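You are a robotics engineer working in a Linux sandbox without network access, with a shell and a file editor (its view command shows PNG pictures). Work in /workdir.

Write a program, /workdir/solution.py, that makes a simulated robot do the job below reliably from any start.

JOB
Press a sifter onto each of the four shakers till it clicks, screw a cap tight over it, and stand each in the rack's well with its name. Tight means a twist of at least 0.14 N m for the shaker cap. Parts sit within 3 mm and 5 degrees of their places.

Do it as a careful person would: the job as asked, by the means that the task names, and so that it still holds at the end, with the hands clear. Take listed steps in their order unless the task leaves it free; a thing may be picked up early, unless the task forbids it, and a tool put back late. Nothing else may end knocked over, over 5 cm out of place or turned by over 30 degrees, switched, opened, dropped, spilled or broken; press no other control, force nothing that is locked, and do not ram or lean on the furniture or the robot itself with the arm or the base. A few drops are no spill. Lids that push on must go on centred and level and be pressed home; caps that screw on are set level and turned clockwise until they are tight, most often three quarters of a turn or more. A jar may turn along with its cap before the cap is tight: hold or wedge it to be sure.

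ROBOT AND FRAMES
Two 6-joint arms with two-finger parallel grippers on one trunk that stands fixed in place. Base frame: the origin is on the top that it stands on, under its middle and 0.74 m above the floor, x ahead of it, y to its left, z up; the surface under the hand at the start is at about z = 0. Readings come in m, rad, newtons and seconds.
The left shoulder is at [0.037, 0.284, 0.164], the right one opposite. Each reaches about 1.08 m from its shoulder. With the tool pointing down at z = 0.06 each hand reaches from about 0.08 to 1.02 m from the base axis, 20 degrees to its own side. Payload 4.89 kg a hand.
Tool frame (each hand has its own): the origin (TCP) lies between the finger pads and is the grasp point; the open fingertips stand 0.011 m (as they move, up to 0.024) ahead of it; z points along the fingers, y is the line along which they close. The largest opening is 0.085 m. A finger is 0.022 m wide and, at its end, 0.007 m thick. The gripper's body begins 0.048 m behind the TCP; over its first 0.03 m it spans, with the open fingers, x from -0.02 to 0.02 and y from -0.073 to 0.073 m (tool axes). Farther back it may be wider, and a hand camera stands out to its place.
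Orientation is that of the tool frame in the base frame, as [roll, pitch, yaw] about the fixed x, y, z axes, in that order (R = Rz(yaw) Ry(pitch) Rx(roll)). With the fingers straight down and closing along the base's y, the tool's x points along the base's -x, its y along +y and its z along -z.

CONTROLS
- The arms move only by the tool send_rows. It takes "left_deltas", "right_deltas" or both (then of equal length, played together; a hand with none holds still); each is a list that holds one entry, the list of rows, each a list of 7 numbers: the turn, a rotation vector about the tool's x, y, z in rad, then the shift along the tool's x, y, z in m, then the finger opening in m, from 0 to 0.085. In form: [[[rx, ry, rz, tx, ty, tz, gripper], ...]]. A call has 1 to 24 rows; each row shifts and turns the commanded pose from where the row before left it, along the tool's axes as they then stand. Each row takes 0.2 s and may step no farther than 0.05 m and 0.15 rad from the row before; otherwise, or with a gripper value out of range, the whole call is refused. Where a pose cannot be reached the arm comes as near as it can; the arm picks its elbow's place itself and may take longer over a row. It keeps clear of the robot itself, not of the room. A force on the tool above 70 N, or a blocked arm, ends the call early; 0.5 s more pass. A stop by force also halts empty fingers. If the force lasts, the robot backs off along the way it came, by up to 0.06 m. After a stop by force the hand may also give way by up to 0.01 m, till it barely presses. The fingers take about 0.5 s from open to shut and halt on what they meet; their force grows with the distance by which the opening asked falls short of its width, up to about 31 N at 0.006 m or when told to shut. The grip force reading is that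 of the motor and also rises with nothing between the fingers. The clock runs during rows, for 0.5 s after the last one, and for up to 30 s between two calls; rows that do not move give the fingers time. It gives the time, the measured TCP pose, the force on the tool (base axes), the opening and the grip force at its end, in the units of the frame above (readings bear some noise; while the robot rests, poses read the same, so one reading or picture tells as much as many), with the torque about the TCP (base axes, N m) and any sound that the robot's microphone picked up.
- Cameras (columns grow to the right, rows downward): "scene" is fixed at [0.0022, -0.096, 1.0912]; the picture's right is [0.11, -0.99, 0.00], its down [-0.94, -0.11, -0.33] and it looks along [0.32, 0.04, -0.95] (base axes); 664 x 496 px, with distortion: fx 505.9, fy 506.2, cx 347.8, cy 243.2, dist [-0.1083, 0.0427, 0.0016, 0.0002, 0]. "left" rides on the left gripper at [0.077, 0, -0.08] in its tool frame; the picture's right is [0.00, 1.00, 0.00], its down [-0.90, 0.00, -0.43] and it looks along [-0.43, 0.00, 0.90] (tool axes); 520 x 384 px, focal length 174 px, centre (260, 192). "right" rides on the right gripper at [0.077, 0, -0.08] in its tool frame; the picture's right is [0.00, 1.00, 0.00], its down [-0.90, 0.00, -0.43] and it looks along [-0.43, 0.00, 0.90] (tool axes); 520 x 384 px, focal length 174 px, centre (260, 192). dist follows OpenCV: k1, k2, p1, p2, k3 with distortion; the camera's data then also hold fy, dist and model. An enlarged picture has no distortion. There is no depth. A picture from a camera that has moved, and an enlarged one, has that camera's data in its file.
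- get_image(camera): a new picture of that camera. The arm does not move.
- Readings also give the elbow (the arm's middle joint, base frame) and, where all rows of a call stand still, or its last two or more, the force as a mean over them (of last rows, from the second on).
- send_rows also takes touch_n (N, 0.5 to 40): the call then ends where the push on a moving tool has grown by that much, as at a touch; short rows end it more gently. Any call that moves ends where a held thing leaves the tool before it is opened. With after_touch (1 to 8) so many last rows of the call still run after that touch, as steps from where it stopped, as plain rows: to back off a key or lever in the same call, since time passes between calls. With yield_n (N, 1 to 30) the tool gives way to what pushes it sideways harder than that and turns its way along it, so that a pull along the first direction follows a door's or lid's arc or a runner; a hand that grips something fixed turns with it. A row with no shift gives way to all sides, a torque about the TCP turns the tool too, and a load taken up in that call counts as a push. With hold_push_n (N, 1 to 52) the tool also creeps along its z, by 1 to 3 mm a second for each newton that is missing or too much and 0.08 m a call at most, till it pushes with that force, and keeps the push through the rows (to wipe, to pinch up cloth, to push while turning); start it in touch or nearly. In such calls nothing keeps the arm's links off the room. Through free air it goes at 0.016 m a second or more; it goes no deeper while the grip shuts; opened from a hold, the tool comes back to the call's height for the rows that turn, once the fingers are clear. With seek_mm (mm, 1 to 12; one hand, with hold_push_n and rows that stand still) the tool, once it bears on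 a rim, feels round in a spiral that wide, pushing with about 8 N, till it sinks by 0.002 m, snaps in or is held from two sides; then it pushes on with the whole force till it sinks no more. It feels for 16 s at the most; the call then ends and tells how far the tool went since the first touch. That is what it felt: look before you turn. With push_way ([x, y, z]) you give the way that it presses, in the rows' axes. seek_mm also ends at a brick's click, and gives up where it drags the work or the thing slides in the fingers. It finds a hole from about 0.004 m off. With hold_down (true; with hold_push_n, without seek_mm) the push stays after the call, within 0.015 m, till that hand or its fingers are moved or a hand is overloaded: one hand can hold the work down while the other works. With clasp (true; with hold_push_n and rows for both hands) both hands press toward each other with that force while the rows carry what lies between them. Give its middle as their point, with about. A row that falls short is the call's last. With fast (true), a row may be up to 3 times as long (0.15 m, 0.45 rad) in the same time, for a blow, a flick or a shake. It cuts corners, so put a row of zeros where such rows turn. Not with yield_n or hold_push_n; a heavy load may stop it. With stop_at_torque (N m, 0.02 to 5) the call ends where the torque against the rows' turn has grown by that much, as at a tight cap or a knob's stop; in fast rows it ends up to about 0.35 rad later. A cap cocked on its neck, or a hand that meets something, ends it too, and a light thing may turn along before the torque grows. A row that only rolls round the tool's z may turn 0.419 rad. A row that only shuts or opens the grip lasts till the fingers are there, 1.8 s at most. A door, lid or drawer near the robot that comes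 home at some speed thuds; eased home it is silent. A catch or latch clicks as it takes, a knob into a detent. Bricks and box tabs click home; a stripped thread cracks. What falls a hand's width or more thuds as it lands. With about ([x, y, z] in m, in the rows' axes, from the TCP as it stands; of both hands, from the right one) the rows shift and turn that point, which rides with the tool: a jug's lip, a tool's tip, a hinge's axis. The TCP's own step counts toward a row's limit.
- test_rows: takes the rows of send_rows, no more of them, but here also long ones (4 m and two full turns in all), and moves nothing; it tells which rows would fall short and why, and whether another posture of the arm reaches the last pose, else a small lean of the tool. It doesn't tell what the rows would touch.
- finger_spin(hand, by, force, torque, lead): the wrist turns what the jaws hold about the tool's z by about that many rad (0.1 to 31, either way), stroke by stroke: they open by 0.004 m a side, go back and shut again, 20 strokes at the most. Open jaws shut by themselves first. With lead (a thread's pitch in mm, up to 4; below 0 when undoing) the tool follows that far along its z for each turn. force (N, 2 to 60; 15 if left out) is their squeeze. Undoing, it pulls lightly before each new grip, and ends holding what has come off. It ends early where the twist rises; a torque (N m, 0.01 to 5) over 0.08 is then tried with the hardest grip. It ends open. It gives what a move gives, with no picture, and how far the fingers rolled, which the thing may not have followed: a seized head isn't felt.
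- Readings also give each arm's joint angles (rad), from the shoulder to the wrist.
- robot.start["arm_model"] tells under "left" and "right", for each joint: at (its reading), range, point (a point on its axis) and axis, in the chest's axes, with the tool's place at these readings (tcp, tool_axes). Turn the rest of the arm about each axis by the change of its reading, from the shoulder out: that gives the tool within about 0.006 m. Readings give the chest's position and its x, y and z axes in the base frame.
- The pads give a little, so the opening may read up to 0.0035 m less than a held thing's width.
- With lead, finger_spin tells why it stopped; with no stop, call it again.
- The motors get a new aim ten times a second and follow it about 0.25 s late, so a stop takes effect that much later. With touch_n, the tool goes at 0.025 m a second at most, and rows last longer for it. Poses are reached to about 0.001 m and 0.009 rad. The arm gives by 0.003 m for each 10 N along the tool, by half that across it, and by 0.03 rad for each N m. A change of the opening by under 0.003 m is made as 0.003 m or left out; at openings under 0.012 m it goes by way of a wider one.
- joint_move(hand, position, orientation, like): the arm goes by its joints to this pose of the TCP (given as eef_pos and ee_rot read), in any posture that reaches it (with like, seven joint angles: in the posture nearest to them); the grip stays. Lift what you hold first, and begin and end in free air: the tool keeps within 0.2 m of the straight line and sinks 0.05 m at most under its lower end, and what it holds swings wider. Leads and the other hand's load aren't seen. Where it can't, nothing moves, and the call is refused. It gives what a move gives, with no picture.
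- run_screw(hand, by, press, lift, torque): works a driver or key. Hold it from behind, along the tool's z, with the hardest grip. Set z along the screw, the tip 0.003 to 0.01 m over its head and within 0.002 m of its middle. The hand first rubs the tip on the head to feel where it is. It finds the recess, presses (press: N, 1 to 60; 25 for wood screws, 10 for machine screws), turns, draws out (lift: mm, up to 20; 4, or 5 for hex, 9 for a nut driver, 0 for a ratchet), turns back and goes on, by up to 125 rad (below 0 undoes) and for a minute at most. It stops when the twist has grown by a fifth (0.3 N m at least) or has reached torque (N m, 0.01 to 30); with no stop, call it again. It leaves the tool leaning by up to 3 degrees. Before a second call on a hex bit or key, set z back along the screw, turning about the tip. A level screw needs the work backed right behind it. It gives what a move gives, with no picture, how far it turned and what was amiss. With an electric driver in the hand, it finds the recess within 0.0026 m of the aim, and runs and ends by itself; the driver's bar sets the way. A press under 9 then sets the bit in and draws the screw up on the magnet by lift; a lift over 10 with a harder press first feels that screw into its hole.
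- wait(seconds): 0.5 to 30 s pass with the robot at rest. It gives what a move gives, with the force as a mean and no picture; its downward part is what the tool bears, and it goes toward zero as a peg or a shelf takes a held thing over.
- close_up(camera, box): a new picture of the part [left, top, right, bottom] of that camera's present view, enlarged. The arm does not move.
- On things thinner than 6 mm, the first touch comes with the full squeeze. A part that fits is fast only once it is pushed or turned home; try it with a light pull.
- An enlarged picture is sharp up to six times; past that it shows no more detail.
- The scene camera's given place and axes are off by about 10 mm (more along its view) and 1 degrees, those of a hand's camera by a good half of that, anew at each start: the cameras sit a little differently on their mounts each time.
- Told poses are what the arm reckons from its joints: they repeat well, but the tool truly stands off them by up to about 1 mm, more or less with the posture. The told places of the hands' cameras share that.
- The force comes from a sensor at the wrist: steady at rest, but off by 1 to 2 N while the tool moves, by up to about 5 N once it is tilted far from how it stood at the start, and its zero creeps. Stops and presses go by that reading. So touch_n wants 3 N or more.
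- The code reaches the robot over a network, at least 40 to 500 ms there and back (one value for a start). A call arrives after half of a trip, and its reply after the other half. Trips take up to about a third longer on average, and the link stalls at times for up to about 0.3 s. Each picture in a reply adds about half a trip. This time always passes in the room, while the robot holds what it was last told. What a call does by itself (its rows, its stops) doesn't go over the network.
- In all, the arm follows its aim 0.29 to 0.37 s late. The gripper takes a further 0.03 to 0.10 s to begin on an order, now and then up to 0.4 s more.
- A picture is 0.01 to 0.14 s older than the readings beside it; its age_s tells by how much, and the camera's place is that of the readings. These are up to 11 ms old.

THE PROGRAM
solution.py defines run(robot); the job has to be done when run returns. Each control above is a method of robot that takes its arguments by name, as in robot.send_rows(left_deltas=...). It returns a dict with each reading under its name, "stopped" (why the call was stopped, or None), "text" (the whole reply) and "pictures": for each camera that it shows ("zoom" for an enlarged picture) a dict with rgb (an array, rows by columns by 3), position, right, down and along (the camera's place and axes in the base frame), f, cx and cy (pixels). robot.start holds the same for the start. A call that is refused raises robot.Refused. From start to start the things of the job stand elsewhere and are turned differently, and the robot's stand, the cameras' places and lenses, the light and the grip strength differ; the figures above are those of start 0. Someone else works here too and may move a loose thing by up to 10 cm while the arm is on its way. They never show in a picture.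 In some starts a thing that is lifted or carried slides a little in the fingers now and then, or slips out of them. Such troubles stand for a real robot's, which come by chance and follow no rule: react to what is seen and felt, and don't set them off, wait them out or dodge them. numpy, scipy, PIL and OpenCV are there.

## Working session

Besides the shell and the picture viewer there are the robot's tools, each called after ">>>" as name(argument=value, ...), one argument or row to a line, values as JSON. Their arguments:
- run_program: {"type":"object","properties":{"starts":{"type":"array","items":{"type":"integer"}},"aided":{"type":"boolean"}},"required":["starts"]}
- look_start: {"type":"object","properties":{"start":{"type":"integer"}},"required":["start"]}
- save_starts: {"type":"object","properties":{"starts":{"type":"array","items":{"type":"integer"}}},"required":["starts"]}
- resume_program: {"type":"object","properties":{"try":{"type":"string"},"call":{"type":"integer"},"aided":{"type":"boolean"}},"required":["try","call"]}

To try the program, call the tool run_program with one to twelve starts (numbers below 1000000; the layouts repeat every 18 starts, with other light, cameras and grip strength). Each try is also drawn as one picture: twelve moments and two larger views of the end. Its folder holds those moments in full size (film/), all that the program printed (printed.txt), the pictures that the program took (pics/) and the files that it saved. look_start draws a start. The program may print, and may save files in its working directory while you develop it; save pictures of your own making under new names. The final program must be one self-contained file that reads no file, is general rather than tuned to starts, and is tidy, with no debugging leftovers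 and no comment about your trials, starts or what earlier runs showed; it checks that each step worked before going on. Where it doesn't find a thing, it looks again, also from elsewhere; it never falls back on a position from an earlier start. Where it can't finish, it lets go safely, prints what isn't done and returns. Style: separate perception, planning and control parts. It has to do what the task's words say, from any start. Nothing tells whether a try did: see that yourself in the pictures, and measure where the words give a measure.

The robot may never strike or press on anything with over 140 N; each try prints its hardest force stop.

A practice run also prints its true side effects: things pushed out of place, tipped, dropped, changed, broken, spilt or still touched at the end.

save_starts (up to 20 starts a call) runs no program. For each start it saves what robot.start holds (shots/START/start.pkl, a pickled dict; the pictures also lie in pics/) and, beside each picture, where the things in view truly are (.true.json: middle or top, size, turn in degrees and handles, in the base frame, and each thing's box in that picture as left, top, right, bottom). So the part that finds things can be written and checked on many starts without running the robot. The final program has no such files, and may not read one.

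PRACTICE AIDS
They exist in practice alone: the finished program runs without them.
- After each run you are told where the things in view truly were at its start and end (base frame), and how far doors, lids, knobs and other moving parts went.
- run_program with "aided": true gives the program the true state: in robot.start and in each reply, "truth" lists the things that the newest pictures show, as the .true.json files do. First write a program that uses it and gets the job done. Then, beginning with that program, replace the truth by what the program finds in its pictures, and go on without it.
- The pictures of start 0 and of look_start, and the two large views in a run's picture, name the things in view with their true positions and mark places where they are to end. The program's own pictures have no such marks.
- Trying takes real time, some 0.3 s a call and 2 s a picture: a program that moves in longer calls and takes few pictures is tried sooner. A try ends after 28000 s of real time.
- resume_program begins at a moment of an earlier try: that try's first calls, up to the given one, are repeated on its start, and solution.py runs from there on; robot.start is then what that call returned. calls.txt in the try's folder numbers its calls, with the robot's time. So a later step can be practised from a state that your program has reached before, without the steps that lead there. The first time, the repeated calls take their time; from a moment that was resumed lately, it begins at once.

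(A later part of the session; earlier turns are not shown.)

```bash
cd /workdir; cat dev/p5_job.py dev/p4b_eyes.py dev/x_log.py
```

```text
# ============================================================================
# Job
# ============================================================================

ROUNDS = 1
LEVEL = 0.07
HOVER = 0.155
# Height of a sifter's or cap's lower edge above the shaker's foot when it has found the neck.
SEAT = {"sifter": 0.0742, "cap": 0.0679}
PITCH = 0.0032
CAP_GRIP = 0.003
TIGHT = 0.14
TIGHT_AIM = 0.20


class Handling:
    """Picks parts up and puts them down."""

    def __init__(self, mover, eyes, chooser):
        self.mover, self.eyes, self.chooser, self.world = mover, eyes, chooser, eyes.world

    def best_grasp(self, parts):
        stances = [arm.stance for arm in self.mover.arms.values()]
        plans = [(self.chooser.grasp(part, stances), part) for part in parts]
        return min((pair for pair in plans if pair[0]), key=lambda pair: pair[0].cost, default=(None, None))

    def pick(self, parts):
        """Take the handiest of some parts and lift it clear; gives the arm that holds it."""
        plan, part = self.best_grasp(parts)
        if not plan:
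            self.make_room(parts)
            plan, part = self.best_grasp(parts)
        if not plan:
            raise Trouble(f"no hand can get at the {parts[0].label}")
        arm = self.mover.arms[plan.side]
        with self.chooser.trying(plan.pose):
            for _ in range(3):
                self.mover.go(arm, plan.entry)
                known, part = part, self.eyes.check_part(arm, part)
                plan = self.chooser.grasp(part, [arm.stance])
                if not plan:
                    raise Trouble(f"the {arm.side} hand can't get at the {part.label}")
                if np.linalg.norm(part.centre - known.centre) < 0.005 and arm.miss(plan.entry)[0] < 0.03:
                    break
            self.mover.enter(arm, plan.entry)
            arm.grip(plan.gap)
            arm.line(plan.pose, 0.01, touch_n=GUARD)
            arm.settle(plan.pose)
            arm.seize(part)
        self.world.replace(part, None)
        self.lift(arm)
        return arm

    def lift(self, arm):
        clear = self.chooser.planner.way_out(arm.stance, arm.pose, self.mover.other(arm).stance, [self.world.rack])
        arm.retreat = arm.retreat + UP * arm.held.height if clear is None else clear[:3, 3]
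        arm.back_out()

    def make_room(self, parts):
        """Move away the nearest thing that may be in the way of one of the parts."""
        def apart(other):
            return min(np.linalg.norm(other.centre - part.centre) for part in parts if part is not other)

        loose = [other for other in self.world.parts if other not in parts and not self.world.in_well(other)]
        for other in sorted(loose, key=apart):
            if apart(other) < 0.2 and self.best_grasp([other])[0]:
                self.put_down(self.pick([other]))
                return

    def put_down(self, arm):
        """Set the held part on a free spot; gives it as it then stands or lies."""
        plan = self.chooser.put_down(arm.stance)
        if not plan:
            raise Trouble(f"there is no place for the {arm.held.label}")
        goal = arm.held.moved(plan.pose)
        with self.chooser.trying(plan.pose):
            self.mover.enter(arm, plan.entry)
            self.eyes.check_held(arm)
            pose = posing(plan.pose, arm.held, goal)
            arm.line(frame(pose[:3, :3], arm.pose[:3, 3]))
            arm.line(shifted(pose, UP * 0.008), 0.01, touch_n=GUARD)
            if not arm.touch(0.016):
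                raise Trouble(f"the {arm.held.label} did not meet the table")
        self.world.replace(None, goal)
        arm.release()
        arm.back_out()
        return goal

    def fetch(self, parts):
        """Take one of the parts so that it hangs upright, straight under the hand."""
        for _ in range(5):
            arm = self.pick(parts)
            self.eyes.check_held(arm)
            if angle_between(arm.held.axis, -UP) < LEVEL:
                return arm
            parts = [self.put_down(arm)]
        raise Trouble(f"the {parts[0].label} can't be taken level")


class Job:
    """The steps of the job, each with its check."""

    def __init__(self, robot):
        self.link, self.world = Link(robot), World()
        chest = np.array(robot.start["chest position"])
        planner = Planner({side: Kinematics(side, robot.start["arm_model"][side], chest) for side in SIDES}, self.world)
        self.mover, self.chooser = Mover(self.link, planner), Chooser(planner)
        self.eyes = Eyes(self.link, self.mover)
        self.survey = Survey(self.eyes, self.mover, self.chooser)
        self.handling = Handling(self.mover, self.eyes, self.chooser)
        self.shakers = {name: Part("shaker", np.zeros(3), UP, name) for name in COLOURS}
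        self.tight = set()

    def run(self):
        for arm in self.mover.arms.values():
            arm.retreat = np.maximum(arm.pose[:3, 3], [-np.inf, -np.inf, parking(arm.side)[2, 3]])
        for _ in range(ROUNDS):
            try:
                if self.round():
                    print("Done: all four shakers have their sifters, are capped tight and stand in their wells.")
                    return
            except Trouble as trouble:
                print(f"Looking again: {trouble}.")
        self.give_up()

    def round(self):
        """Look over the table and do what is left; True if nothing was."""
        self.clear_hands()
        self.survey.run(list(self.shakers.values()))
        if not self.world.rack:
            raise Trouble("the rack is not in sight")
        for arm in self.mover.arms.values():
            if arm.held:
                self.handling.put_down(arm)
        if not self.unfinished():
            return True
        while waiting := [part for part in self.world.of_kind("shaker") if part.name in self.unfinished()]:
            self.assemble(min(waiting, key=self.urgency))
        return False

    def unfinished(self):
        racked = {part.name for part in self.world.of_kind("shaker") if self.world.in_well(part)}
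        return [name for name in self.shakers if name not in racked & self.tight]

    def urgency(self, shaker):
        """First what is begun, then what stands in a shoulder's way, then what is easy to take."""
        plan, _ = self.handling.best_grasp([shaker])
        return (not shaker.fitted, not plan, not self.chooser.planner.hinders(shaker), plan.cost if plan else 0)

    def clear_hands(self):
        """After a broken-off step: let go of what only steadies, and get both hands above the things."""
        arms = sorted(self.mover.arms.values(), key=lambda arm: arm.pose[2, 2], reverse=True)
        if all(arm.held for arm in arms):
            arms[0].release()
        for arm in arms:
            if not arm.held:
                arm.grip(max(arm.opening, 0.06))
            arm.back_out()
        self.mover.park_both()

    def give_up(self):
        try:
            self.clear_hands()
            for arm in self.mover.arms.values():
                if arm.held:
                    self.handling.put_down(arm)
                self.mover.park(arm)
        except Trouble as trouble:
            print(f"Could not tidy up: {trouble}.")
        for name in self.unfinished():
            steps = [f"its {kind} is not on" for kind in RISE if kind not in self.shakers[name].fitted]
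            steps += ["its cap is not tight"] * (name not in self.tight)
            print(f"Not done: the {name} shaker: {', '.join(steps) or 'it was not seen in its well'}.")

    def assemble(self, shaker):
        name = shaker.name
        if "cap" in shaker.fitted:
            arm = self.handling.fetch([shaker])
        else:
            self.stand_for_work(shaker)
            if "sifter" not in shaker.fitted:
                self.press_sifter(name)
            arm = self.start_cap(name)
        if name not in self.tight:
            self.tighten(arm)
        self.stand_in_well(arm)

    def stand_for_work(self, shaker):
        for _ in range(4):
            if shaker.axis[2] > math.cos(LEVEL) and self.chooser.can_work_at(shaker.foot, ignore=[shaker]):
                return
            shaker = self.handling.put_down(self.handling.pick([shaker]))
        raise Trouble(f"the {shaker.label} can't be stood up for work")

    def fit_with(self, name, kind):
        """Note that a shaker has got a sifter or a cap; gives the shaker."""
        bare = self.world.shaker(name)
        self.shakers[name] = replace(bare, fitted=(*bare.fitted, kind))
        self.world.replace(bare, self.shakers[name])
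        return self.shakers[name]

    def set_on(self, kind, name):
        """Fetch a sifter or cap and lower it level onto a shaker's neck; gives the arm that holds it there."""
        if not self.world.of_kind(kind):
            raise Trouble(f"no {kind} is in sight")
        arm = self.handling.fetch(self.world.of_kind(kind))
        for _ in range(3):
            known = self.world.shaker(name)
            hover = self.chooser.hover(arm.stance, known.foot + UP * HOVER, 1.0 if kind == "cap" else 0.0)
            if hover is None:
                raise Trouble(f"the {arm.side} hand can't get over the {known.label}")
            self.mover.enter(arm, hover)
            shaker = self.eyes.check_part(arm, known)
            self.eyes.check_held(arm)
            if shaker.tilt > LEVEL or angle_between(arm.held.axis, -UP) > 2 * LEVEL:
                raise Trouble(f"the {kind} can't be set level on the {shaker.label}")
            if (np.linalg.norm(shaker.centre - known.centre) < 0.008
                    and arm.feel_in(shaker.top, shaker.foot[2] + SEAT[kind], outside=True)):
                return arm
        raise Trouble(f"the {kind} does not find the neck of the {name} shaker")

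    def press(self, arm, depth):
        """Press down in small steps; True as soon as a click is heard."""
        self.link.sounds.clear()
        step = arm.shift(-0.0015 * UP)
        for _ in range(round(depth / 0.0015)):
            arm.send([step, arm.row()])
            if any("snap" in sound or "click" in sound for sound in self.link.sounds):
                arm.send([step])
                return True
        return False

    def press_sifter(self, name):
        arm = self.set_on("sifter", name)
        clicked = self.press(arm, 0.012)
        sifter = arm.release()
        if not clicked:
            arm.line(frame(arm.pose[:3, :3], self.world.shaker(name).top + UP * (fingertip(0) + 0.012)))
            arm.grip(0.0)
            clicked = arm.touch(0.014) and self.press(arm, 0.012)
        if not clicked:
            raise Trouble(f"the {sifter.label} did not click onto the {name} shaker")
        self.fit_with(name, "sifter")
        arm.back_out()

    def regrip(self, arm):
        """Let go of the cap, wind the wrist back and take the cap again, centred."""
        part = arm.release()
        level = aligning(arm.pose[:3, 2], -UP) @ arm.pose[:3, :3]
        arm.settle(frame(level, part.top + UP * CAP_GRIP))
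        arm.roll(-WIND - arm.wound)
        arm.seize(part)

    def start_cap(self, name):
        """Run a cap down its thread, pressing the shaker on the table, and lift the shaker by it."""
        arm = self.set_on("cap", name)
        bare, start = self.world.shaker(name), arm.load.foot[2]
        arm.screw(WIND - arm.wound, hold_push_n=8)
        capped = self.fit_with(name, "cap")
        self.regrip(arm)
        arm.screw(WIND - arm.wound, hold_push_n=8)
        cap, sunk = arm.held, start - arm.load.foot[2]
        arm.held = replace(capped, centre=cap.top - cap.axis * np.linalg.norm(capped.top - capped.centre), axis=cap.axis)
        self.world.replace(capped, None)
        self.handling.lift(arm)
        if self.eyes.sees(arm, bare):
            arm.held, self.shakers[name] = cap, bare
            raise Trouble(f"the cap did not take on the {bare.label}")
        if sunk < 0.003:
            print(f"The cap of the {bare.label} went down by only {sunk * 1000:.1f} mm on the table.")
        return arm

    def steady(self, worker):
        """Hold the shaker in the air by its cap and grip its body with the other hand; gives that arm."""
        holder = self.mover.other(worker)
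        meeting = self.chooser.meeting(worker.stance, holder.stance)
        if not meeting:
            raise Trouble("the two hands find no place to meet")
        pose, grip = meeting
        goal = worker.held.moved(pose)
        self.mover.go(worker, pose)
        self.eyes.check_held(worker)
        worker.settle(posing(pose, worker.held, goal))
        holder.grip(0.07)
        self.mover.travel(holder, shifted(grip, -0.08 * grip[:3, 2]))
        holder.retreat = holder.pose[:3, 3]
        holder.line(grip, 0.01, touch_n=GUARD)
        holder.settle(grip)
        holder.seize(worker.load)
        return holder

    def tighten(self, worker):
        """Turn the cap, with the shaker held fast, till the wrist reads more than the twist asked for."""
        def twist():
            return float(worker.reading("wrist_torque")[2]) - zero

        holder, name = self.steady(worker), worker.held.name
        zero = float(worker.reading("wrist_torque")[2])
        readings = []
        for _ in range(40):
            if WIND - worker.wound < 0.1:
                self.regrip(worker)
            if twist() < 0.06:
                worker.screw(min(WIND - worker.wound, 3.0), PITCH, stop_at_torque=0.07)
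            else:
                worker.screw(0.05)
            readings.append(twist())
            if readings[-1] >= TIGHT_AIM or len(readings) >= 5 and min(readings[-5:]) >= TIGHT + 0.02:
                break
        else:
            raise Trouble(f"the cap of the {name} shaker does not get tight")
        self.tight.add(name)
        print(f"The {name} shaker's cap is tight at {readings[-1]:.2f} N m.")
        holder.release()
        self.mover.park(holder)

    def stand_in_well(self, arm):
        name, world = arm.held.name, self.world
        for _ in range(3):
            plan = self.chooser.delivery(arm.stance, standing_poses(arm.held, world.well(name)), [world.rack])
            if not plan:
                raise Trouble(f"the {arm.side} hand can't get at the {name} well")
            self.mover.enter(arm, plan.entry)
            self.eyes.check_rack(arm)
            self.eyes.check_held(arm)
            if arm.feel_in(world.well(name) + UP * (RACK[2] - WELL_FLOOR), WELL_FLOOR, outside=False):
                world.replace(None, arm.release().standing(world.well(name)))
                arm.back_out()
                return
        raise Trouble(f"the {name} shaker does not go into its well")


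def run(robot):
    Job(robot).run()


# ============================================================================
# Looking
# ============================================================================

TILES = ((0, 0.05, 0.56, 0.61), (0.44, 0.05, 1, 0.61))
STATIONS = ((0.45, 0.38, 0.35, 0), (0.32, 0.40, 0.30, 0.3), (0.27, 0.14, 0.30, 0.3), (0.40, 0.12, 0.35, 0))
NOOKS = ((0.25, 0.52), (0.45, 0.5), (0.6, 0.35), (0.4, 0.12), (0.2, 0.08), (0.02, 0.17), (0.17, 0.32))
CLEAR_EDGES = {"shaker": 0.25, "sifter": 0.36, "cap": 0.33, "rack": 0.2}


class Eyes:
    """Takes pictures with the hand cameras and measures single things in them."""

    def __init__(self, link, mover):
        self.link, self.mover, self.world = link, mover, mover.planner.world
        self.cameras = {side: Camera() for side in SIDES}
        self.first = {side: (View(link.last["pictures"][side], self.cameras[side], self.body()), arm.pose)
                      for side, arm in mover.arms.items()}

    def body(self):
        return np.vstack([self.mover.planner.body(arm.stance) for arm in self.mover.arms.values()])

    def shot(self, arm, box):
        reply = self.link.call("close_up", camera=arm.side, box=[round(edge) for edge in box])
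        view = View(reply["pictures"]["zoom"], self.cameras[arm.side], self.body())
        if arm.held:
            hide_part([view], arm.load)
        return view

    def tiles(self, arm):
        return [self.shot(arm, np.multiply(tile, np.tile(self.first[arm.side][0].size, 2))) for tile in TILES]

    def zoom(self, arm, point, radius):
        """An enlarged picture of what lies round a point."""
        view, tool = self.first[arm.side]
        point = apply(tool @ np.linalg.inv(arm.pose), point)
        depth = (point - view.eye) @ view.pose[:3, 2]
        half = view.size * np.clip(view.focal * radius / depth / view.size[1], 1 / 12, 1 / 2)
        corner = np.clip(view.project(point) - half, 0, view.size - 2 * half)
        return self.shot(arm, [*corner, *(corner + 2 * half)])

    def sees(self, arm, part):
        """The part as a new picture shows it on the table, near where it was; None if it isn't there."""
        view = self.zoom(arm, part.centre, 0.065 if part.kind == "shaker" else 0.05)
        found, strength = max((measure(part, [view], self.world, reach) for reach in (0.008, 0.025)),
                              key=lambda result: result[1])
        return found if strength > CLEAR_EDGES[part.kind] else None

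    def check_part(self, arm, part):
        """Measure a part on the table afresh; the world takes the result."""
        found = self.sees(arm, part)
        if not found:
            raise Trouble(f"the {part.label} is not where it was")
        self.world.replace(part, found)
        return found

    def check_held(self, arm):
        """Measure how the held part sits in the fingers."""
        view = self.zoom(arm, arm.load.centre, 0.055 if arm.held.kind == "shaker" else 0.035)
        view.unmask()
        held, strength = measure_held(arm.held, view, arm.pose)
        if strength < CLEAR_EDGES["shaker"]:
            raise Trouble(f"the {held.label} does not sit well in the fingers")
        arm.held = held

    def check_rack(self, arm):
        """Measure the rack afresh; the shakers in its wells follow."""
        world = self.world
        view = self.zoom(arm, apply(world.rack.pose, UP * RACK[2]), 0.12)
        racked = [part for part in world.of_kind("shaker") if world.in_well(part)]
        for part in world.of_kind("shaker"):
            hide_part([view], part)
        pose, strength = fit(SHAPES["rack"], world.rack.pose, [view], leeway(0.004, spin=0.02), 0.008)
        if strength < CLEAR_EDGES["rack"]:
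            raise Trouble("the rack is not where it was")
        world.rack.pose = pose
        for part in racked:
            world.replace(part, part.standing(world.well(part.name)))


class Survey:
    """Looks over the whole table and fills in the world."""

    def __init__(self, eyes, mover, chooser):
        self.eyes, self.mover, self.chooser, self.world = eyes, mover, chooser, eyes.world
        self.calibrated = False

    def run(self, shakers):
        views = self.tour([functools.partial(self.from_station, values) for values in STATIONS])
        for camera in self.eyes.cameras.values():
            if camera.wood is None:
                camera.wood = wood_tone([view for view in views if view.camera is camera])
        if not self.read(views, shakers):
            views += self.tour([functools.partial(self.into_nook, nook) for nook in NOOKS])
            self.read(views, shakers)

    def tour(self, looks):
        views = []
        for arm in self.mover.arms.values():
            for look in looks:
                views += look(arm)
            self.mover.park(arm)
        return views

    def reach(self, arm, pose):
        """Go to a pose if there is one and a way leads to it."""
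        try:
            if pose is not None:
                self.mover.go(arm, pose)
        except NoWay:
            return False
        return pose is not None

    def from_station(self, values, arm):
        return self.eyes.tiles(arm) if self.reach(arm, station(arm.side, *values)) else []

    def into_nook(self, nook, arm):
        point = station(arm.side, *nook, 0)[:3, 3]
        return [self.eyes.zoom(arm, point, 0.16)] if self.reach(arm, self.chooser.viewpoint(arm.stance, point, 0.24)) else []

    def over_rack(self, yaw, arm):
        point = apply(self.world.rack.pose, UP * RACK[2])
        pose = self.chooser.viewpoint(arm.stance, point, 0.125, yaw + np.array([0, -0.3, 0.3]), [0])
        return [self.eyes.zoom(arm, point, 0.11)] if self.reach(arm, pose) else []

    def read(self, views, shakers):
        """Fill in the world from pictures; True if they show all that the job needs."""
        world = self.world
        if not self.read_fixtures(views):
            return False
        if not self.calibrated:
            self.calibrate(views)
            self.read_fixtures(views)
        world.near, world.far, world.right, world.left = find_table(views) or (world.near, world.far, world.right, world.left)
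        world.boards = find_boards(views)
        world.parts = find_parts(views, world, shakers)
        return len(world.of_kind("shaker")) == len(shakers) and all(
            len(world.of_kind(kind)) >= sum(kind not in shaker.fitted for shaker in shakers) for kind in RISE)

    def read_fixtures(self, views):
        world = self.world
        for view in views:
            view.unmask()
        leaflet = find_leaflet(views)
        if leaflet:
            world.leaflet = [leaflet]
            for view in views:
                view.hide(leaflet.corners(0.005))
        pose = find_rack(views, world)
        if pose is not None:
            world.rack = Box(fit(SHAPES["rack"], pose, views, leeway(0.005, spin=0.03), 0.01)[0], RACK)
            world.wells = world.wells or name_wells(views, world.rack.pose)
        return pose is not None

    def calibrate(self, views):
        """Find how each camera sits on its mount, from near and far views of the rack."""
        near = self.tour([functools.partial(self.over_rack, yaw) for yaw in (-2.4, -1.2, 0, 1.2, 2.4)])
        for side, camera in self.eyes.cameras.items():
            _, misfit = calibrate(camera, [view for view in near + views if view.camera is camera], self.world.rack.pose)
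            if misfit > 0.001:
                camera.error = np.zeros(6)
                raise Trouble(f"the {side} camera's pictures of the rack do not agree")
        self.calibrated = True


# ---- dev logging (not part of the final program) ----
import pickle, time, traceback
DEV = {"n": 0, "truth": [], "pics": 0, "shots": []}
def _mm(v): return np.round(np.asarray(v) * 1000, 1).tolist()
def _say(*a): print(f"  [{DEV['n']} t{DEV.get('t', 0):.0f}]", *a, flush=True)
def _true(part):
    name = {"sifter": "sifter", "cap": "shaker cap"}.get(part.kind, part.label)
    c = [t for t in DEV["truth"] if t["name"] == name]
    if not c: return ""
    t = min(c, key=lambda t: np.linalg.norm(part.centre - t["centre"]))
    return f"err {_mm(part.centre - t['centre'])} tilt {math.degrees(part.tilt):.1f}/{t['tilt']}"
def _wrap(cls, name, after=None, before=None):
    old = getattr(cls, name)
    def new(self, *a, **k):
        if before: before(self, *a, **k)
        r = old(self, *a, **k)
        if after: after(self, r, *a, **k)
        return r
    setattr(cls, name, new)
def _call(self, r, control, **k):
    DEV["n"] += 1; DEV["t"] = r.get("time_s", DEV.get("t", 0))
    if r["pictures"]:
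        DEV["truth"] = r.get("truth", []); DEV["pics"] += 1
    odd = [l for l in r["text"].splitlines() if l.startswith("heard") or (l.startswith("stopped") and "as much as was asked" not in l)]
    if odd: _say("!", " | ".join(odd)[:260])
_wrap(Link, "call", _call)
def _shot(self, view, arm, box):
    DEV["shots"].append(dict(n=DEV["n"], side=arm.side, png=cv2.imencode(".png", view.rgb.astype(np.uint8))[1], told=view.told, f=view.focal, mid=view.middle,
                             body=view.body.astype(np.float32), tool=arm.pose, held=arm.held and vars(arm.held), truth=DEV["truth"]))
_wrap(Eyes, "shot", _shot)
def _logfn(name, show):
    old = globals()[name]
    def new(*a, **k):
        r = old(*a, **k); show(r, *a, **k); return r
    globals()[name] = new
def _meas(r, part, views, *a): DEV["s"] = max(DEV.get("s", 0), r[1])
_logfn("measure", _meas)
_logfn("measure_held", lambda r, part, view, tool: _say(f"held {part.label} s{r[1]:.2f} at {_mm(r[0].centre)} moved {_mm(r[0].centre - part.centre)} lean {np.degrees(r[0].axis[:2]).round(1).tolist()}", _true(r[0].moved(tool))))
_logfn("calibrate", lambda r, cam, views, rack: _say("cal", _mm(cam.error[:3]), np.degrees(cam.error[3:]).round(2).tolist(), "misfit", _mm(r[1]), len(views)))
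_wrap(Eyes, "sees", lambda s, r, arm, part: _say(f"sees {part.label} s{DEV['s']:.2f}", r and f"{_mm(r.centre)} shift {np.linalg.norm(r.centre - part.centre) * 1000:.1f} {_true(r)}"), lambda s, *a: DEV.update(s=0))
def _rack(s, r, arm):
    t = [t for t in DEV["truth"] if t["name"] == "shaker rack"]
    _say("rack", _mm(s.world.rack.pose[:2, 3]), t and f"err {_mm(s.world.rack.pose[:2, 3] - t[0]['centre'][:2])}")
_wrap(Eyes, "check_rack", _rack)
_wrap(Survey, "read", lambda s, r, views, shakers: _say("survey", r, len(views), f"boards {len(s.world.boards)} table {s.world.far:.2f} {s.world.left:.2f}", " ".join(f"{p.label[:3]}{'L' * p.lying}{'W' * bool(p.name and s.world.in_well(p))}({p.centre[0]:.3f},{p.centre[1]:.3f})" for p in s.world.parts), f"cpu {time.process_time():.0f}"))
_wrap(Arm, "touch", lambda s, r, *a: _say("touch", r, s.held and f"{s.held.label} foot {_mm(s.load.foot)}", "F", s.reading("ft_force").tolist()))
def _bring(s, r, foot): _say("bring", _mm(foot), "left", _mm(s.load.foot - foot), "calls", DEV["n"] - DEV["b"], f"tilt {math.degrees(s.load.tilt):.1f}", "W", s.wrench.tolist())
_wrap(Arm, "bring", _bring, lambda *a: DEV.update(b=DEV["n"]))
_wrap(Arm, "rest", lambda s, r, *a, **k: None)
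_wrap(Arm, "seize", lambda s, r, part: _say(f"seize {s.side} {part.label} gap {s.gap} gf {s.reading('gripper_force')} lean {angle_between(s.held.axis, -UP):.2f}"))
_wrap(Arm, "screw", lambda s, r, angle, *a, **k: _say(f"screw {angle:.2f} stop {bool(r)} wound {s.wound:.2f} top {_mm(s.load.top)} F {s.reading('ft_force').tolist()} Tz {s.reading('wrist_torque')[2]}"))
_wrap(Job, "press", lambda s, r, arm, d: _say("press", r, "F", arm.reading("ft_force").tolist(), "tcp", _mm(arm.pose[2, 3])))
def _check(self, *a):
    robot, self.link.robot = self.link.robot, None
    start = self.link.last
    pickle.dump(self, open(f"state_{DEV['n']}.pkl", "wb")) if DEV.get("keep") else None
    self.link.robot = robot
for _n in ("assemble", "press_sifter", "start_cap", "tighten", "stand_in_well", "round"):
    _wrap(Job, _n, None, (lambda n: lambda s, *a: _say("==", n, *[getattr(x, "label", getattr(x, "side", x)) for x in a]))(_n))
def run(robot):
    job = Job(robot)
    try:
        job.run()
    except Exception:
        traceback.print_exc(); print(traceback.format_exc())
    finally:
        _say("end pics", DEV["pics"], "cpu", round(time.process_time()))
        pickle.dump(dict(shots=DEV["shots"], cams={s: vars(c) for s, c in job.eyes.cameras.items()}), open("shots.pkl", "wb"))
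```

>>> run_program(
  starts=[3],
  aided=true,
)

```text
start 3: the program ran to its end; ended at 72 s after 43 calls; force stops 0; side effects: none; picture: runs/016_start3/film.png
truly, at the start (base frame, m): shaker rack middle [0.35, 0.04, 0.014], turned -90.0 degrees; salt shaker middle [0.468, -0.314, 0.05], turned 46.0 degrees; pepper shaker middle [0.427, 0.324, 0.05], turned 101.0 degrees; garlic shaker middle [0.28, -0.427, 0.05], turned -64.0 degrees; cayenne shaker middle [0.181, 0.249, 0.04], turned 173.0 degrees; sifter middle [0.233, 0.001, 0.005], turned 18.0 degrees; shaker cap middle [0.379, -0.179, 0.022], turned -118.0 degrees; sifter middle [0.462, 0.105, 0.005], turned -89.0 degrees; shaker cap middle [0.506, 0.415, 0.022], turned -41.0 degrees; sifter middle [0.447, -0.074, 0.005], turned -108.0 degrees; shaker cap middle [0.247, -0.286, 0.022], turned 56.0 degrees; sifter middle [0.256, 0.49, 0.015], turned -174.0 degrees; shaker cap middle [0.313, 0.515, 0.017], turned 82.0 degrees; leaflet middle [0.607, 0.071, 0.133], turned -87.0 degrees; green board middle [0.369, -0.278, 0.005], turned -70.0 degrees; green board middle [0.348, 0.353, 0.005], turned -109.0 degrees
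truly, at the end (base frame, m): shaker rack middle [0.35, 0.04, 0.014], turned -90.0 degrees; salt shaker middle [0.468, -0.314, 0.05], turned 46.0 degrees; pepper shaker middle [0.427, 0.324, 0.05], turned 101.0 degrees; garlic shaker middle [0.28, -0.427, 0.05], turned -64.0 degrees; cayenne shaker middle [0.181, 0.249, 0.04], turned 173.0 degrees; sifter middle [0.233, 0.001, 0.005], turned 18.0 degrees; shaker cap middle [0.379, -0.179, 0.022], turned -118.0 degrees; sifter middle [0.462, 0.105, 0.005], turned -89.0 degrees; shaker cap middle [0.506, 0.415, 0.022], turned -41.0 degrees; sifter middle [0.447, -0.074, 0.005], turned -108.0 degrees; shaker cap middle [0.247, -0.286, 0.022], turned 56.0 degrees; sifter middle [0.256, 0.49, 0.015], turned -174.0 degrees; shaker cap middle [0.313, 0.515, 0.017], turned 82.0 degrees; green board middle [0.348, 0.353, 0.005], turned -109.0 degrees; green board middle [0.369, -0.278, 0.005], turned -70.0 degrees; leaflet middle [0.607, 0.071, 0.133], turned -87.0 degrees
left step [0.5 0.  0. ] moved [ 1.3 -0.4  0.3] sum err [ 0.8 -0.4  0.3]
left step [0.5 0.  0. ] moved [-0.1  0.1  0. ] sum err [ 0.2 -0.3  0.3]
left step [-0.3  0.   0. ] moved [0. 0. 0.] sum err [ 0.5 -0.3  0.3]
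left step [0.  0.3 0. ] moved [0. 0. 0.] sum err [ 0.5 -0.6  0.3]
left step [0.  0.3 0. ] moved [ 0.3  1.  -0.2] sum err [0.8 0.1 0.1]
left step [ 0. -1.  0.] moved [-0.4 -1.1 -0.2] sum err [ 0.4  0.  -0.1]
left step [0.2 0.2 0. ] moved [0.  0.1 0. ] sum err [ 0.2 -0.1 -0.1]
left step [0 0 0] moved [0. 0. 0.] sum err [ 0.2 -0.1 -0.1]
left step [0 0 0] moved [0. 0. 0.] sum err [ 0.2 -0.1 -0.1]
left step [2. 0. 0.] moved [2.2 0.3 0.2] sum err [0.4 0.2 0.1]
left step [-2.  0.  0.] moved [-2.4 -0.5 -0.1] sum err [-0.  -0.3  0. ]
touch True [0.2002 0.121  0.017 ]
left F [-0.9 -1.7  5.4] T [-0.19  0.   -0.03] c x F [-0.27  0.02 -0.04]
left F [-3.1 -1.8  5.8] T [-0.24  0.06 -0.14] c x F [-0.29  0.05 -0.14]
right step [0.5 0.  0. ] moved [0.2 0.1 0.1] sum err [-0.3  0.1  0.1]
right step [0.5 0.  0. ] moved [ 0.8 -0.3 -0.1] sum err [ 0.  -0.2  0. ]
right step [-0.3  0.   0. ] moved [0. 0. 0.] sum err [ 0.3 -0.2  0. ]
right step [0.  0.3 0. ] moved [-0.5  1.2  0.1] sum err [-0.2  0.7  0.1]
right step [0.  0.3 0. ] moved [0. 0. 0.] sum err [-0.2  0.4  0.1]
right step [ 0. -1.  0.] moved [ 0.4 -1.3 -0.1] sum err [0.2 0.1 0. ]
right step [0.2 0.2 0. ] moved [0. 0. 0.] sum err [ 0.  -0.1  0. ]
right step [0 0 0] moved [0. 0. 0.] sum err [ 0.  -0.1  0. ]
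right step [0 0 0] moved [0. 0. 0.] sum err [ 0.  -0.1  0. ]
right step [2. 0. 0.] moved [2.2 0.2 0.8] sum err [0.2 0.1 0.8]
right step [-2.  0.  0.] moved [-2.3 -0.3 -0.1] sum err [-0.1 -0.2  0.7]
touch True [ 0.1994 -0.1205  0.0176]
right F [-2.5 -2.6  6.9] T [-0.3   0.01 -0.08] c x F [-0.35  0.04 -0.11]
right F [-3.  -1.8  4.8] T [-0.21  0.05 -0.12] c x F [-0.24  0.05 -0.13]
```

```bash
cd /workdir; grep -n "" runs/015_start3/printed.txt | sed -n 1,100p | cut -c1-220
```

```text
1:  [0 t0] == round
2:  [53 t86] cal [-0.1, 6.1, -13.7] [-0.05, 0.12, 0.01] misfit 0.3 13
3:  [53 t86] cal [-1.6, -1.6, 6.8] [0.38, -0.15, -0.08] misfit 0.3 13
4:  [53 t86] survey True 16 boards 2 table 0.73 0.68 cay(0.181,0.249) gar(0.279,-0.428) sal(0.468,-0.315) pep(0.427,0.324) cap(0.506,0.414) cap(0.379,-0.180) cap(0.313,0.515) cap(0.247,-0.287) sif(0.462,0.105) sif(0.447,
5:  [53 t86] == assemble pepper shaker
6:  [55 t101] sees pepper shaker s0.47 [427.1, 323.8, 50.0] shift 0.3 err [0.1, -0.2, 0.0] tilt 0.0/0
7:  [61 t111] seize left pepper shaker gap 0.0435 gf 34.5 lean 0.00
8:  [64 t117] held pepper shaker s0.46 at [0.2, -0.2, 15.1] moved [-0.2, -0.2, 0.6] lean [-1.4, -0.4] err [0.1, 0.0, -0.4] tilt 1.2/0
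9:  [67 t125] touch True pepper shaker foot [180.6, -75.9, -0.1] F [-0.3, 0.1, 0.7]
10:  [69 t128] == press_sifter pepper
11:  [71 t132] sees sifter s0.71 [232.8, 1.3, 5.0] shift 0.6 err [-0.2, 0.3, 0.0] tilt 0.0/0
12:  [77 t143] seize left sifter gap 0.0377 gf 34.7 lean 0.00
13:  [79 t145] held sifter s0.49 at [-0.4, -0.3, 18.7] moved [-0.6, -0.3, -0.4] lean [-1.1, -0.1] err [-0.6, -0.1, -0.3] tilt 1.2/0
14:  [81 t147] sees pepper shaker s0.54 [180.7, -76.4, 40.0] shift 1.6 err [-0.3, -0.4, 0.0] tilt 0.0/0
15:  [82 t147] held sifter s0.43 at [-0.6, -0.1, 18.8] moved [-0.2, 0.2, 0.0] lean [-1.0, -0.0] err [-0.5, -0.2, 0.3] tilt 0.2/1
16:  [83 t149] bring [180.7, -76.4, 83.0] left [0.1, -0.1, -0.3] calls 1 tilt 0.4 W [[0.0, 0.3, 0.5], [-0.05, 0.0, 0.0]]
17:  [84 t152] touch True sifter foot [181.0, -76.4, 73.6] F [0.9, 0.1, 1.6]
18:  [89 t157] ! heard: snap
19:  [90 t158] press True F [-2.0, 1.2, 15.1] tcp 95.7
20:  [92 t162] == start_cap pepper
21:  [94 t170] sees cap s0.60 [312.9, 514.5, 17.3] shift 0.2 err [-0.1, -0.5, 0.3] tilt 16.1/16
22:  [101 t182] seize left cap gap 0.0445 gf 34.3 lean 0.00
23:  [103 t184] held cap s0.64 at [0.7, -0.2, 13.1] moved [0.0, -0.2, -0.6] lean [0.0, 0.2] err [-0.4, -0.4, 0.9] tilt 16.3/17
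24:  [105 t189] sees pepper shaker s0.55 [181.4, -76.7, 40.0] shift 0.8 err [0.4, 0.3, 0.0] tilt 0.0/0
25:  [106 t189] held cap s0.68 at [0.5, -0.5, 13.6] moved [-0.2, -0.3, 0.4] lean [0.2, 0.2] err [0.3, -0.4, -0.5] tilt 0.3/1
26:  [111 t196] bring [181.4, -76.7, 85.0] left [0.7, -0.3, 0.7] calls 5 tilt 0.2 W [[0.3, 0.3, 0.6], [-0.04, 0.04, -0.02]]
27:  [112 t200] touch True cap foot [182.2, -77.2, 68.5] F [0.1, 0.2, 1.0]
28:  [114 t209] screw 5.70 stop False wound 2.85 top [181.8, -77.9, 88.8] F [1.7, 0.3, 7.5] Tz -0.01
29:  [120 t219] seize left cap gap 0.0445 gf 34.6 lean 0.00
30:  [122 t228] screw 5.70 stop False wound 2.85 top [181.9, -78.7, 86.2] F [-0.6, 1.6, 5.0] Tz 0.0
31:  [124 t230] sees pepper shaker s0.00 None
32:  [124 t230] == tighten left
33:  [128 t244] held pepper shaker s0.61 at [0.3, -0.6, 49.0] moved [-0.0, -0.6, 0.2] lean [0.2, 0.1] err [0.1, 0.3, 0.2] tilt 0.5/1
34:  [137 t261] seize right pepper shaker gap 0.0432 gf 34.5 lean 1.58
35:  [138 t263] ! stopped in row 9 (left hand): the torque grew by the amount asked; the commanded pose is now the measured one
36:  [138 t263] screw 3.00 stop True wound -1.49 top [319.9, -0.2, 244.4] F [-0.6, 0.2, 2.7] Tz -0.08
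37:  [139 t264] ! stopped in row 3 (left hand): the torque grew by the amount asked; the commanded pose is now the measured one
38:  [139 t264] screw 3.00 stop True wound -1.33 top [319.8, -0.3, 244.3] F [0.8, 0.7, -3.5] Tz -0.16
39:  [140 t266] ! stopped in row 2 (left hand): the torque grew by the amount asked; the commanded pose is now the measured one
40:  [140 t266] screw 3.00 stop True wound -1.30 top [320.1, -0.3, 244.2] F [1.4, -2.7, -1.9] Tz -0.15
41:  [141 t267] ! stopped in row 2 (left hand): the torque grew by the amount asked; the commanded pose is now the measured one
42:  [141 t267] screw 3.00 stop True wound -1.29 top [320.1, -0.2, 243.9] F [-3.0, 3.9, 5.7] Tz -0.2
43:  [142 t268] ! stopped in row 2 (left hand): the torque grew by the amount asked; the commanded pose is now the measured one
44:  [142 t268] screw 3.00 stop True wound -1.26 top [320.1, -0.3, 244.0] F [2.5, -1.7, -5.2] Tz -0.19
45:  [143 t268] ! stopped in row 2 (left hand): the torque grew by the amount asked; the commanded pose is now the measured one
46:  [143 t268] screw 3.00 stop True wound -1.24 top [320.3, -0.1, 244.0] F [3.1, -3.4, -5.2] Tz -0.14
47:  [144 t269] ! stopped in row 2 (left hand): the torque grew by the amount asked; the commanded pose is now the measured one
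48:  [144 t269] screw 3.00 stop True wound -1.22 top [320.5, 0.0, 243.8] F [0.1, -0.7, 0.6] Tz -0.19
49:  [145 t270] ! stopped in row 2 (left hand): the torque grew by the amount asked; the commanded pose is now the measured one
50:  [145 t270] screw 3.00 stop True wound -1.19 top [320.7, 0.0, 243.9] F [0.3, -0.9, 0.0] Tz -0.22
51:  [146 t271] ! stopped in row 2 (left hand): the torque grew by the amount asked; the commanded pose is now the measured one
52:  [146 t271] screw 3.00 stop True wound -1.18 top [320.8, 0.0, 243.7] F [-3.0, 3.2, 5.5] Tz -0.25
53:  [147 t272] ! stopped in row 2 (left hand): the torque grew by the amount asked; the commanded pose is now the measured one
54:  [147 t272] screw 3.00 stop True wound -1.15 top [320.8, 0.0, 243.6] F [-3.1, 2.4, 4.3] Tz -0.24
55:  [148 t273] ! stopped in row 2 (left hand): the torque grew by the amount asked; the commanded pose is now the measured one
56:  [148 t273] screw 3.00 stop True wound -1.14 top [321.1, 0.1, 243.3] F [-2.0, 1.5, 4.9] Tz -0.26
57:  [149 t274] ! stopped in row 2 (left hand): the torque grew by the amount asked; the commanded pose is now the measured one
58:  [149 t274] screw 3.00 stop True wound -1.12 top [320.9, 0.0, 243.5] F [-2.7, 2.4, 0.9] Tz -0.25
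59:  [150 t275] ! stopped in row 2 (left hand): the torque grew by the amount asked; the commanded pose is now the measured one
60:  [150 t275] screw 3.00 stop True wound -1.10 top [321.1, 0.1, 243.2] F [-1.3, 2.3, 0.2] Tz -0.27
61:  [151 t276] ! stopped in row 2 (left hand): the torque grew by the amount asked; the commanded pose is now the measured one
62:  [151 t276] screw 3.00 stop True wound -1.08 top [321.1, 0.2, 243.4] F [0.0, 0.7, -2.3] Tz -0.17
63:  [152 t277] ! stopped in row 2 (left hand): the torque grew by the amount asked; the commanded pose is now the measured one
64:  [152 t277] screw 3.00 stop True wound -1.06 top [321.1, -0.1, 243.5] F [-2.1, 0.2, 0.6] Tz -0.24
65:  [153 t278] ! stopped in row 2 (left hand): the torque grew by the amount asked; the commanded pose is now the measured one
66:  [153 t278] screw 3.00 stop True wound -1.04 top [321.0, 0.1, 243.3] F [-2.4, 3.0, 1.8] Tz -0.27
67:  [154 t279] ! stopped in row 2 (left hand): the torque grew by the amount asked; the commanded pose is now the measured one
68:  [154 t279] screw 3.00 stop True wound -1.02 top [321.1, 0.1, 243.3] F [-0.4, 0.0, 0.6] Tz -0.23
69:  [155 t280] ! stopped in row 2 (left hand): the torque grew by the amount asked; the commanded pose is now the measured one
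70:  [155 t280] screw 3.00 stop True wound -0.99 top [321.2, -0.4, 242.6] F [-0.2, -1.2, -1.8] Tz -0.23
71:  [156 t281] ! stopped in row 2 (left hand): the torque grew by the amount asked; the commanded pose is now the measured one
72:  [156 t281] screw 3.00 stop True wound -0.96 top [321.2, -0.1, 242.6] F [-1.5, -0.4, 1.0] Tz -0.27
73:  [157 t282] ! stopped in row 2 (left hand): the torque grew by the amount asked; the commanded pose is now the measured one
74:  [157 t282] screw 3.00 stop True wound -0.93 top [321.0, -0.1, 242.4] F [-1.4, 0.8, 0.0] Tz -0.26
75:  [158 t283] ! stopped in row 2 (left hand): the torque grew by the amount asked; the commanded pose is now the measured one
76:  [158 t283] screw 3.00 stop True wound -0.90 top [321.0, 0.1, 242.5] F [-0.7, 0.0, 1.5] Tz -0.26
77:  [159 t284] ! stopped in row 2 (left hand): the torque grew by the amount asked; the commanded pose is now the measured one
78:  [159 t284] screw 3.00 stop True wound -0.87 top [320.9, 0.6, 242.7] F [-1.3, 0.6, 2.4] Tz -0.25
79:  [160 t284] ! stopped in row 2 (left hand): the torque grew by the amount asked; the commanded pose is now the measured one
80:  [160 t284] screw 3.00 stop True wound -0.84 top [321.0, 0.8, 242.4] F [1.8, -0.3, -3.3] Tz -0.25
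81:  [161 t285] ! stopped in row 2 (left hand): the torque grew by the amount asked; the commanded pose is now the measured one
82:  [161 t285] screw 3.00 stop True wound -0.82 top [320.9, 1.0, 242.6] F [-1.0, 0.5, -0.8] Tz -0.24
83:  [162 t286] ! stopped in row 2 (left hand): the torque grew by the amount asked; the commanded pose is now the measured one
84:  [162 t286] screw 3.00 stop True wound -0.78 top [320.8, 1.1, 242.6] F [0.0, 0.2, -1.7] Tz -0.24
85:  [163 t287] ! stopped in row 2 (left hand): the torque grew by the amount asked; the commanded pose is now the measured one
86:  [163 t287] screw 3.00 stop True wound -0.77 top [320.8, 1.2, 242.7] F [2.0, -2.1, -5.3] Tz -0.22
87:  [164 t288] ! stopped in row 2 (left hand): the torque grew by the amount asked; the commanded pose is now the measured one
88:  [164 t288] screw 3.00 stop True wound -0.74 top [320.7, 1.2, 242.3] F [-2.2, 1.3, 4.4] Tz -0.26
89:  [165 t289] ! stopped in row 2 (left hand): the torque grew by the amount asked; the commanded pose is now the measured one
90:  [165 t289] screw 3.00 stop True wound -0.72 top [321.0, 0.9, 241.8] F [-2.4, 2.8, 5.0] Tz -0.25
91:  [166 t290] ! stopped in row 2 (left hand): the torque grew by the amount asked; the commanded pose is now the measured one
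92:  [166 t290] screw 3.00 stop True wound -0.70 top [320.9, 1.0, 242.2] F [-1.9, 1.2, 2.3] Tz -0.27
93:  [167 t291] ! stopped in row 2 (left hand): the torque grew by the amount asked; the commanded pose is now the measured one
94:  [167 t291] screw 3.00 stop True wound -0.67 top [321.0, 1.2, 241.6] F [-0.3, 2.7, 1.7] Tz -0.19
95:  [168 t292] ! stopped in row 2 (left hand): the torque grew by the amount asked; the commanded pose is now the measured one
96:  [168 t292] screw 3.00 stop True wound -0.66 top [320.8, 1.3, 242.0] F [-1.5, 0.7, -0.1] Tz -0.26
97:  [169 t293] ! stopped in row 2 (left hand): the torque grew by the amount asked; the commanded pose is now the measured one
98:  [169 t293] screw 3.00 stop True wound -0.63 top [320.8, 1.5, 241.9] F [-2.0, 0.7, 1.3] Tz -0.25
99:  [170 t294] ! stopped in row 2 (left hand): the torque grew by the amount asked; the commanded pose is now the measured one
100:  [170 t294] screw 3.00 stop True wound -0.61 top [320.9, 1.6, 242.0] F [-0.5, -1.2, -0.1] Tz -0.27
```

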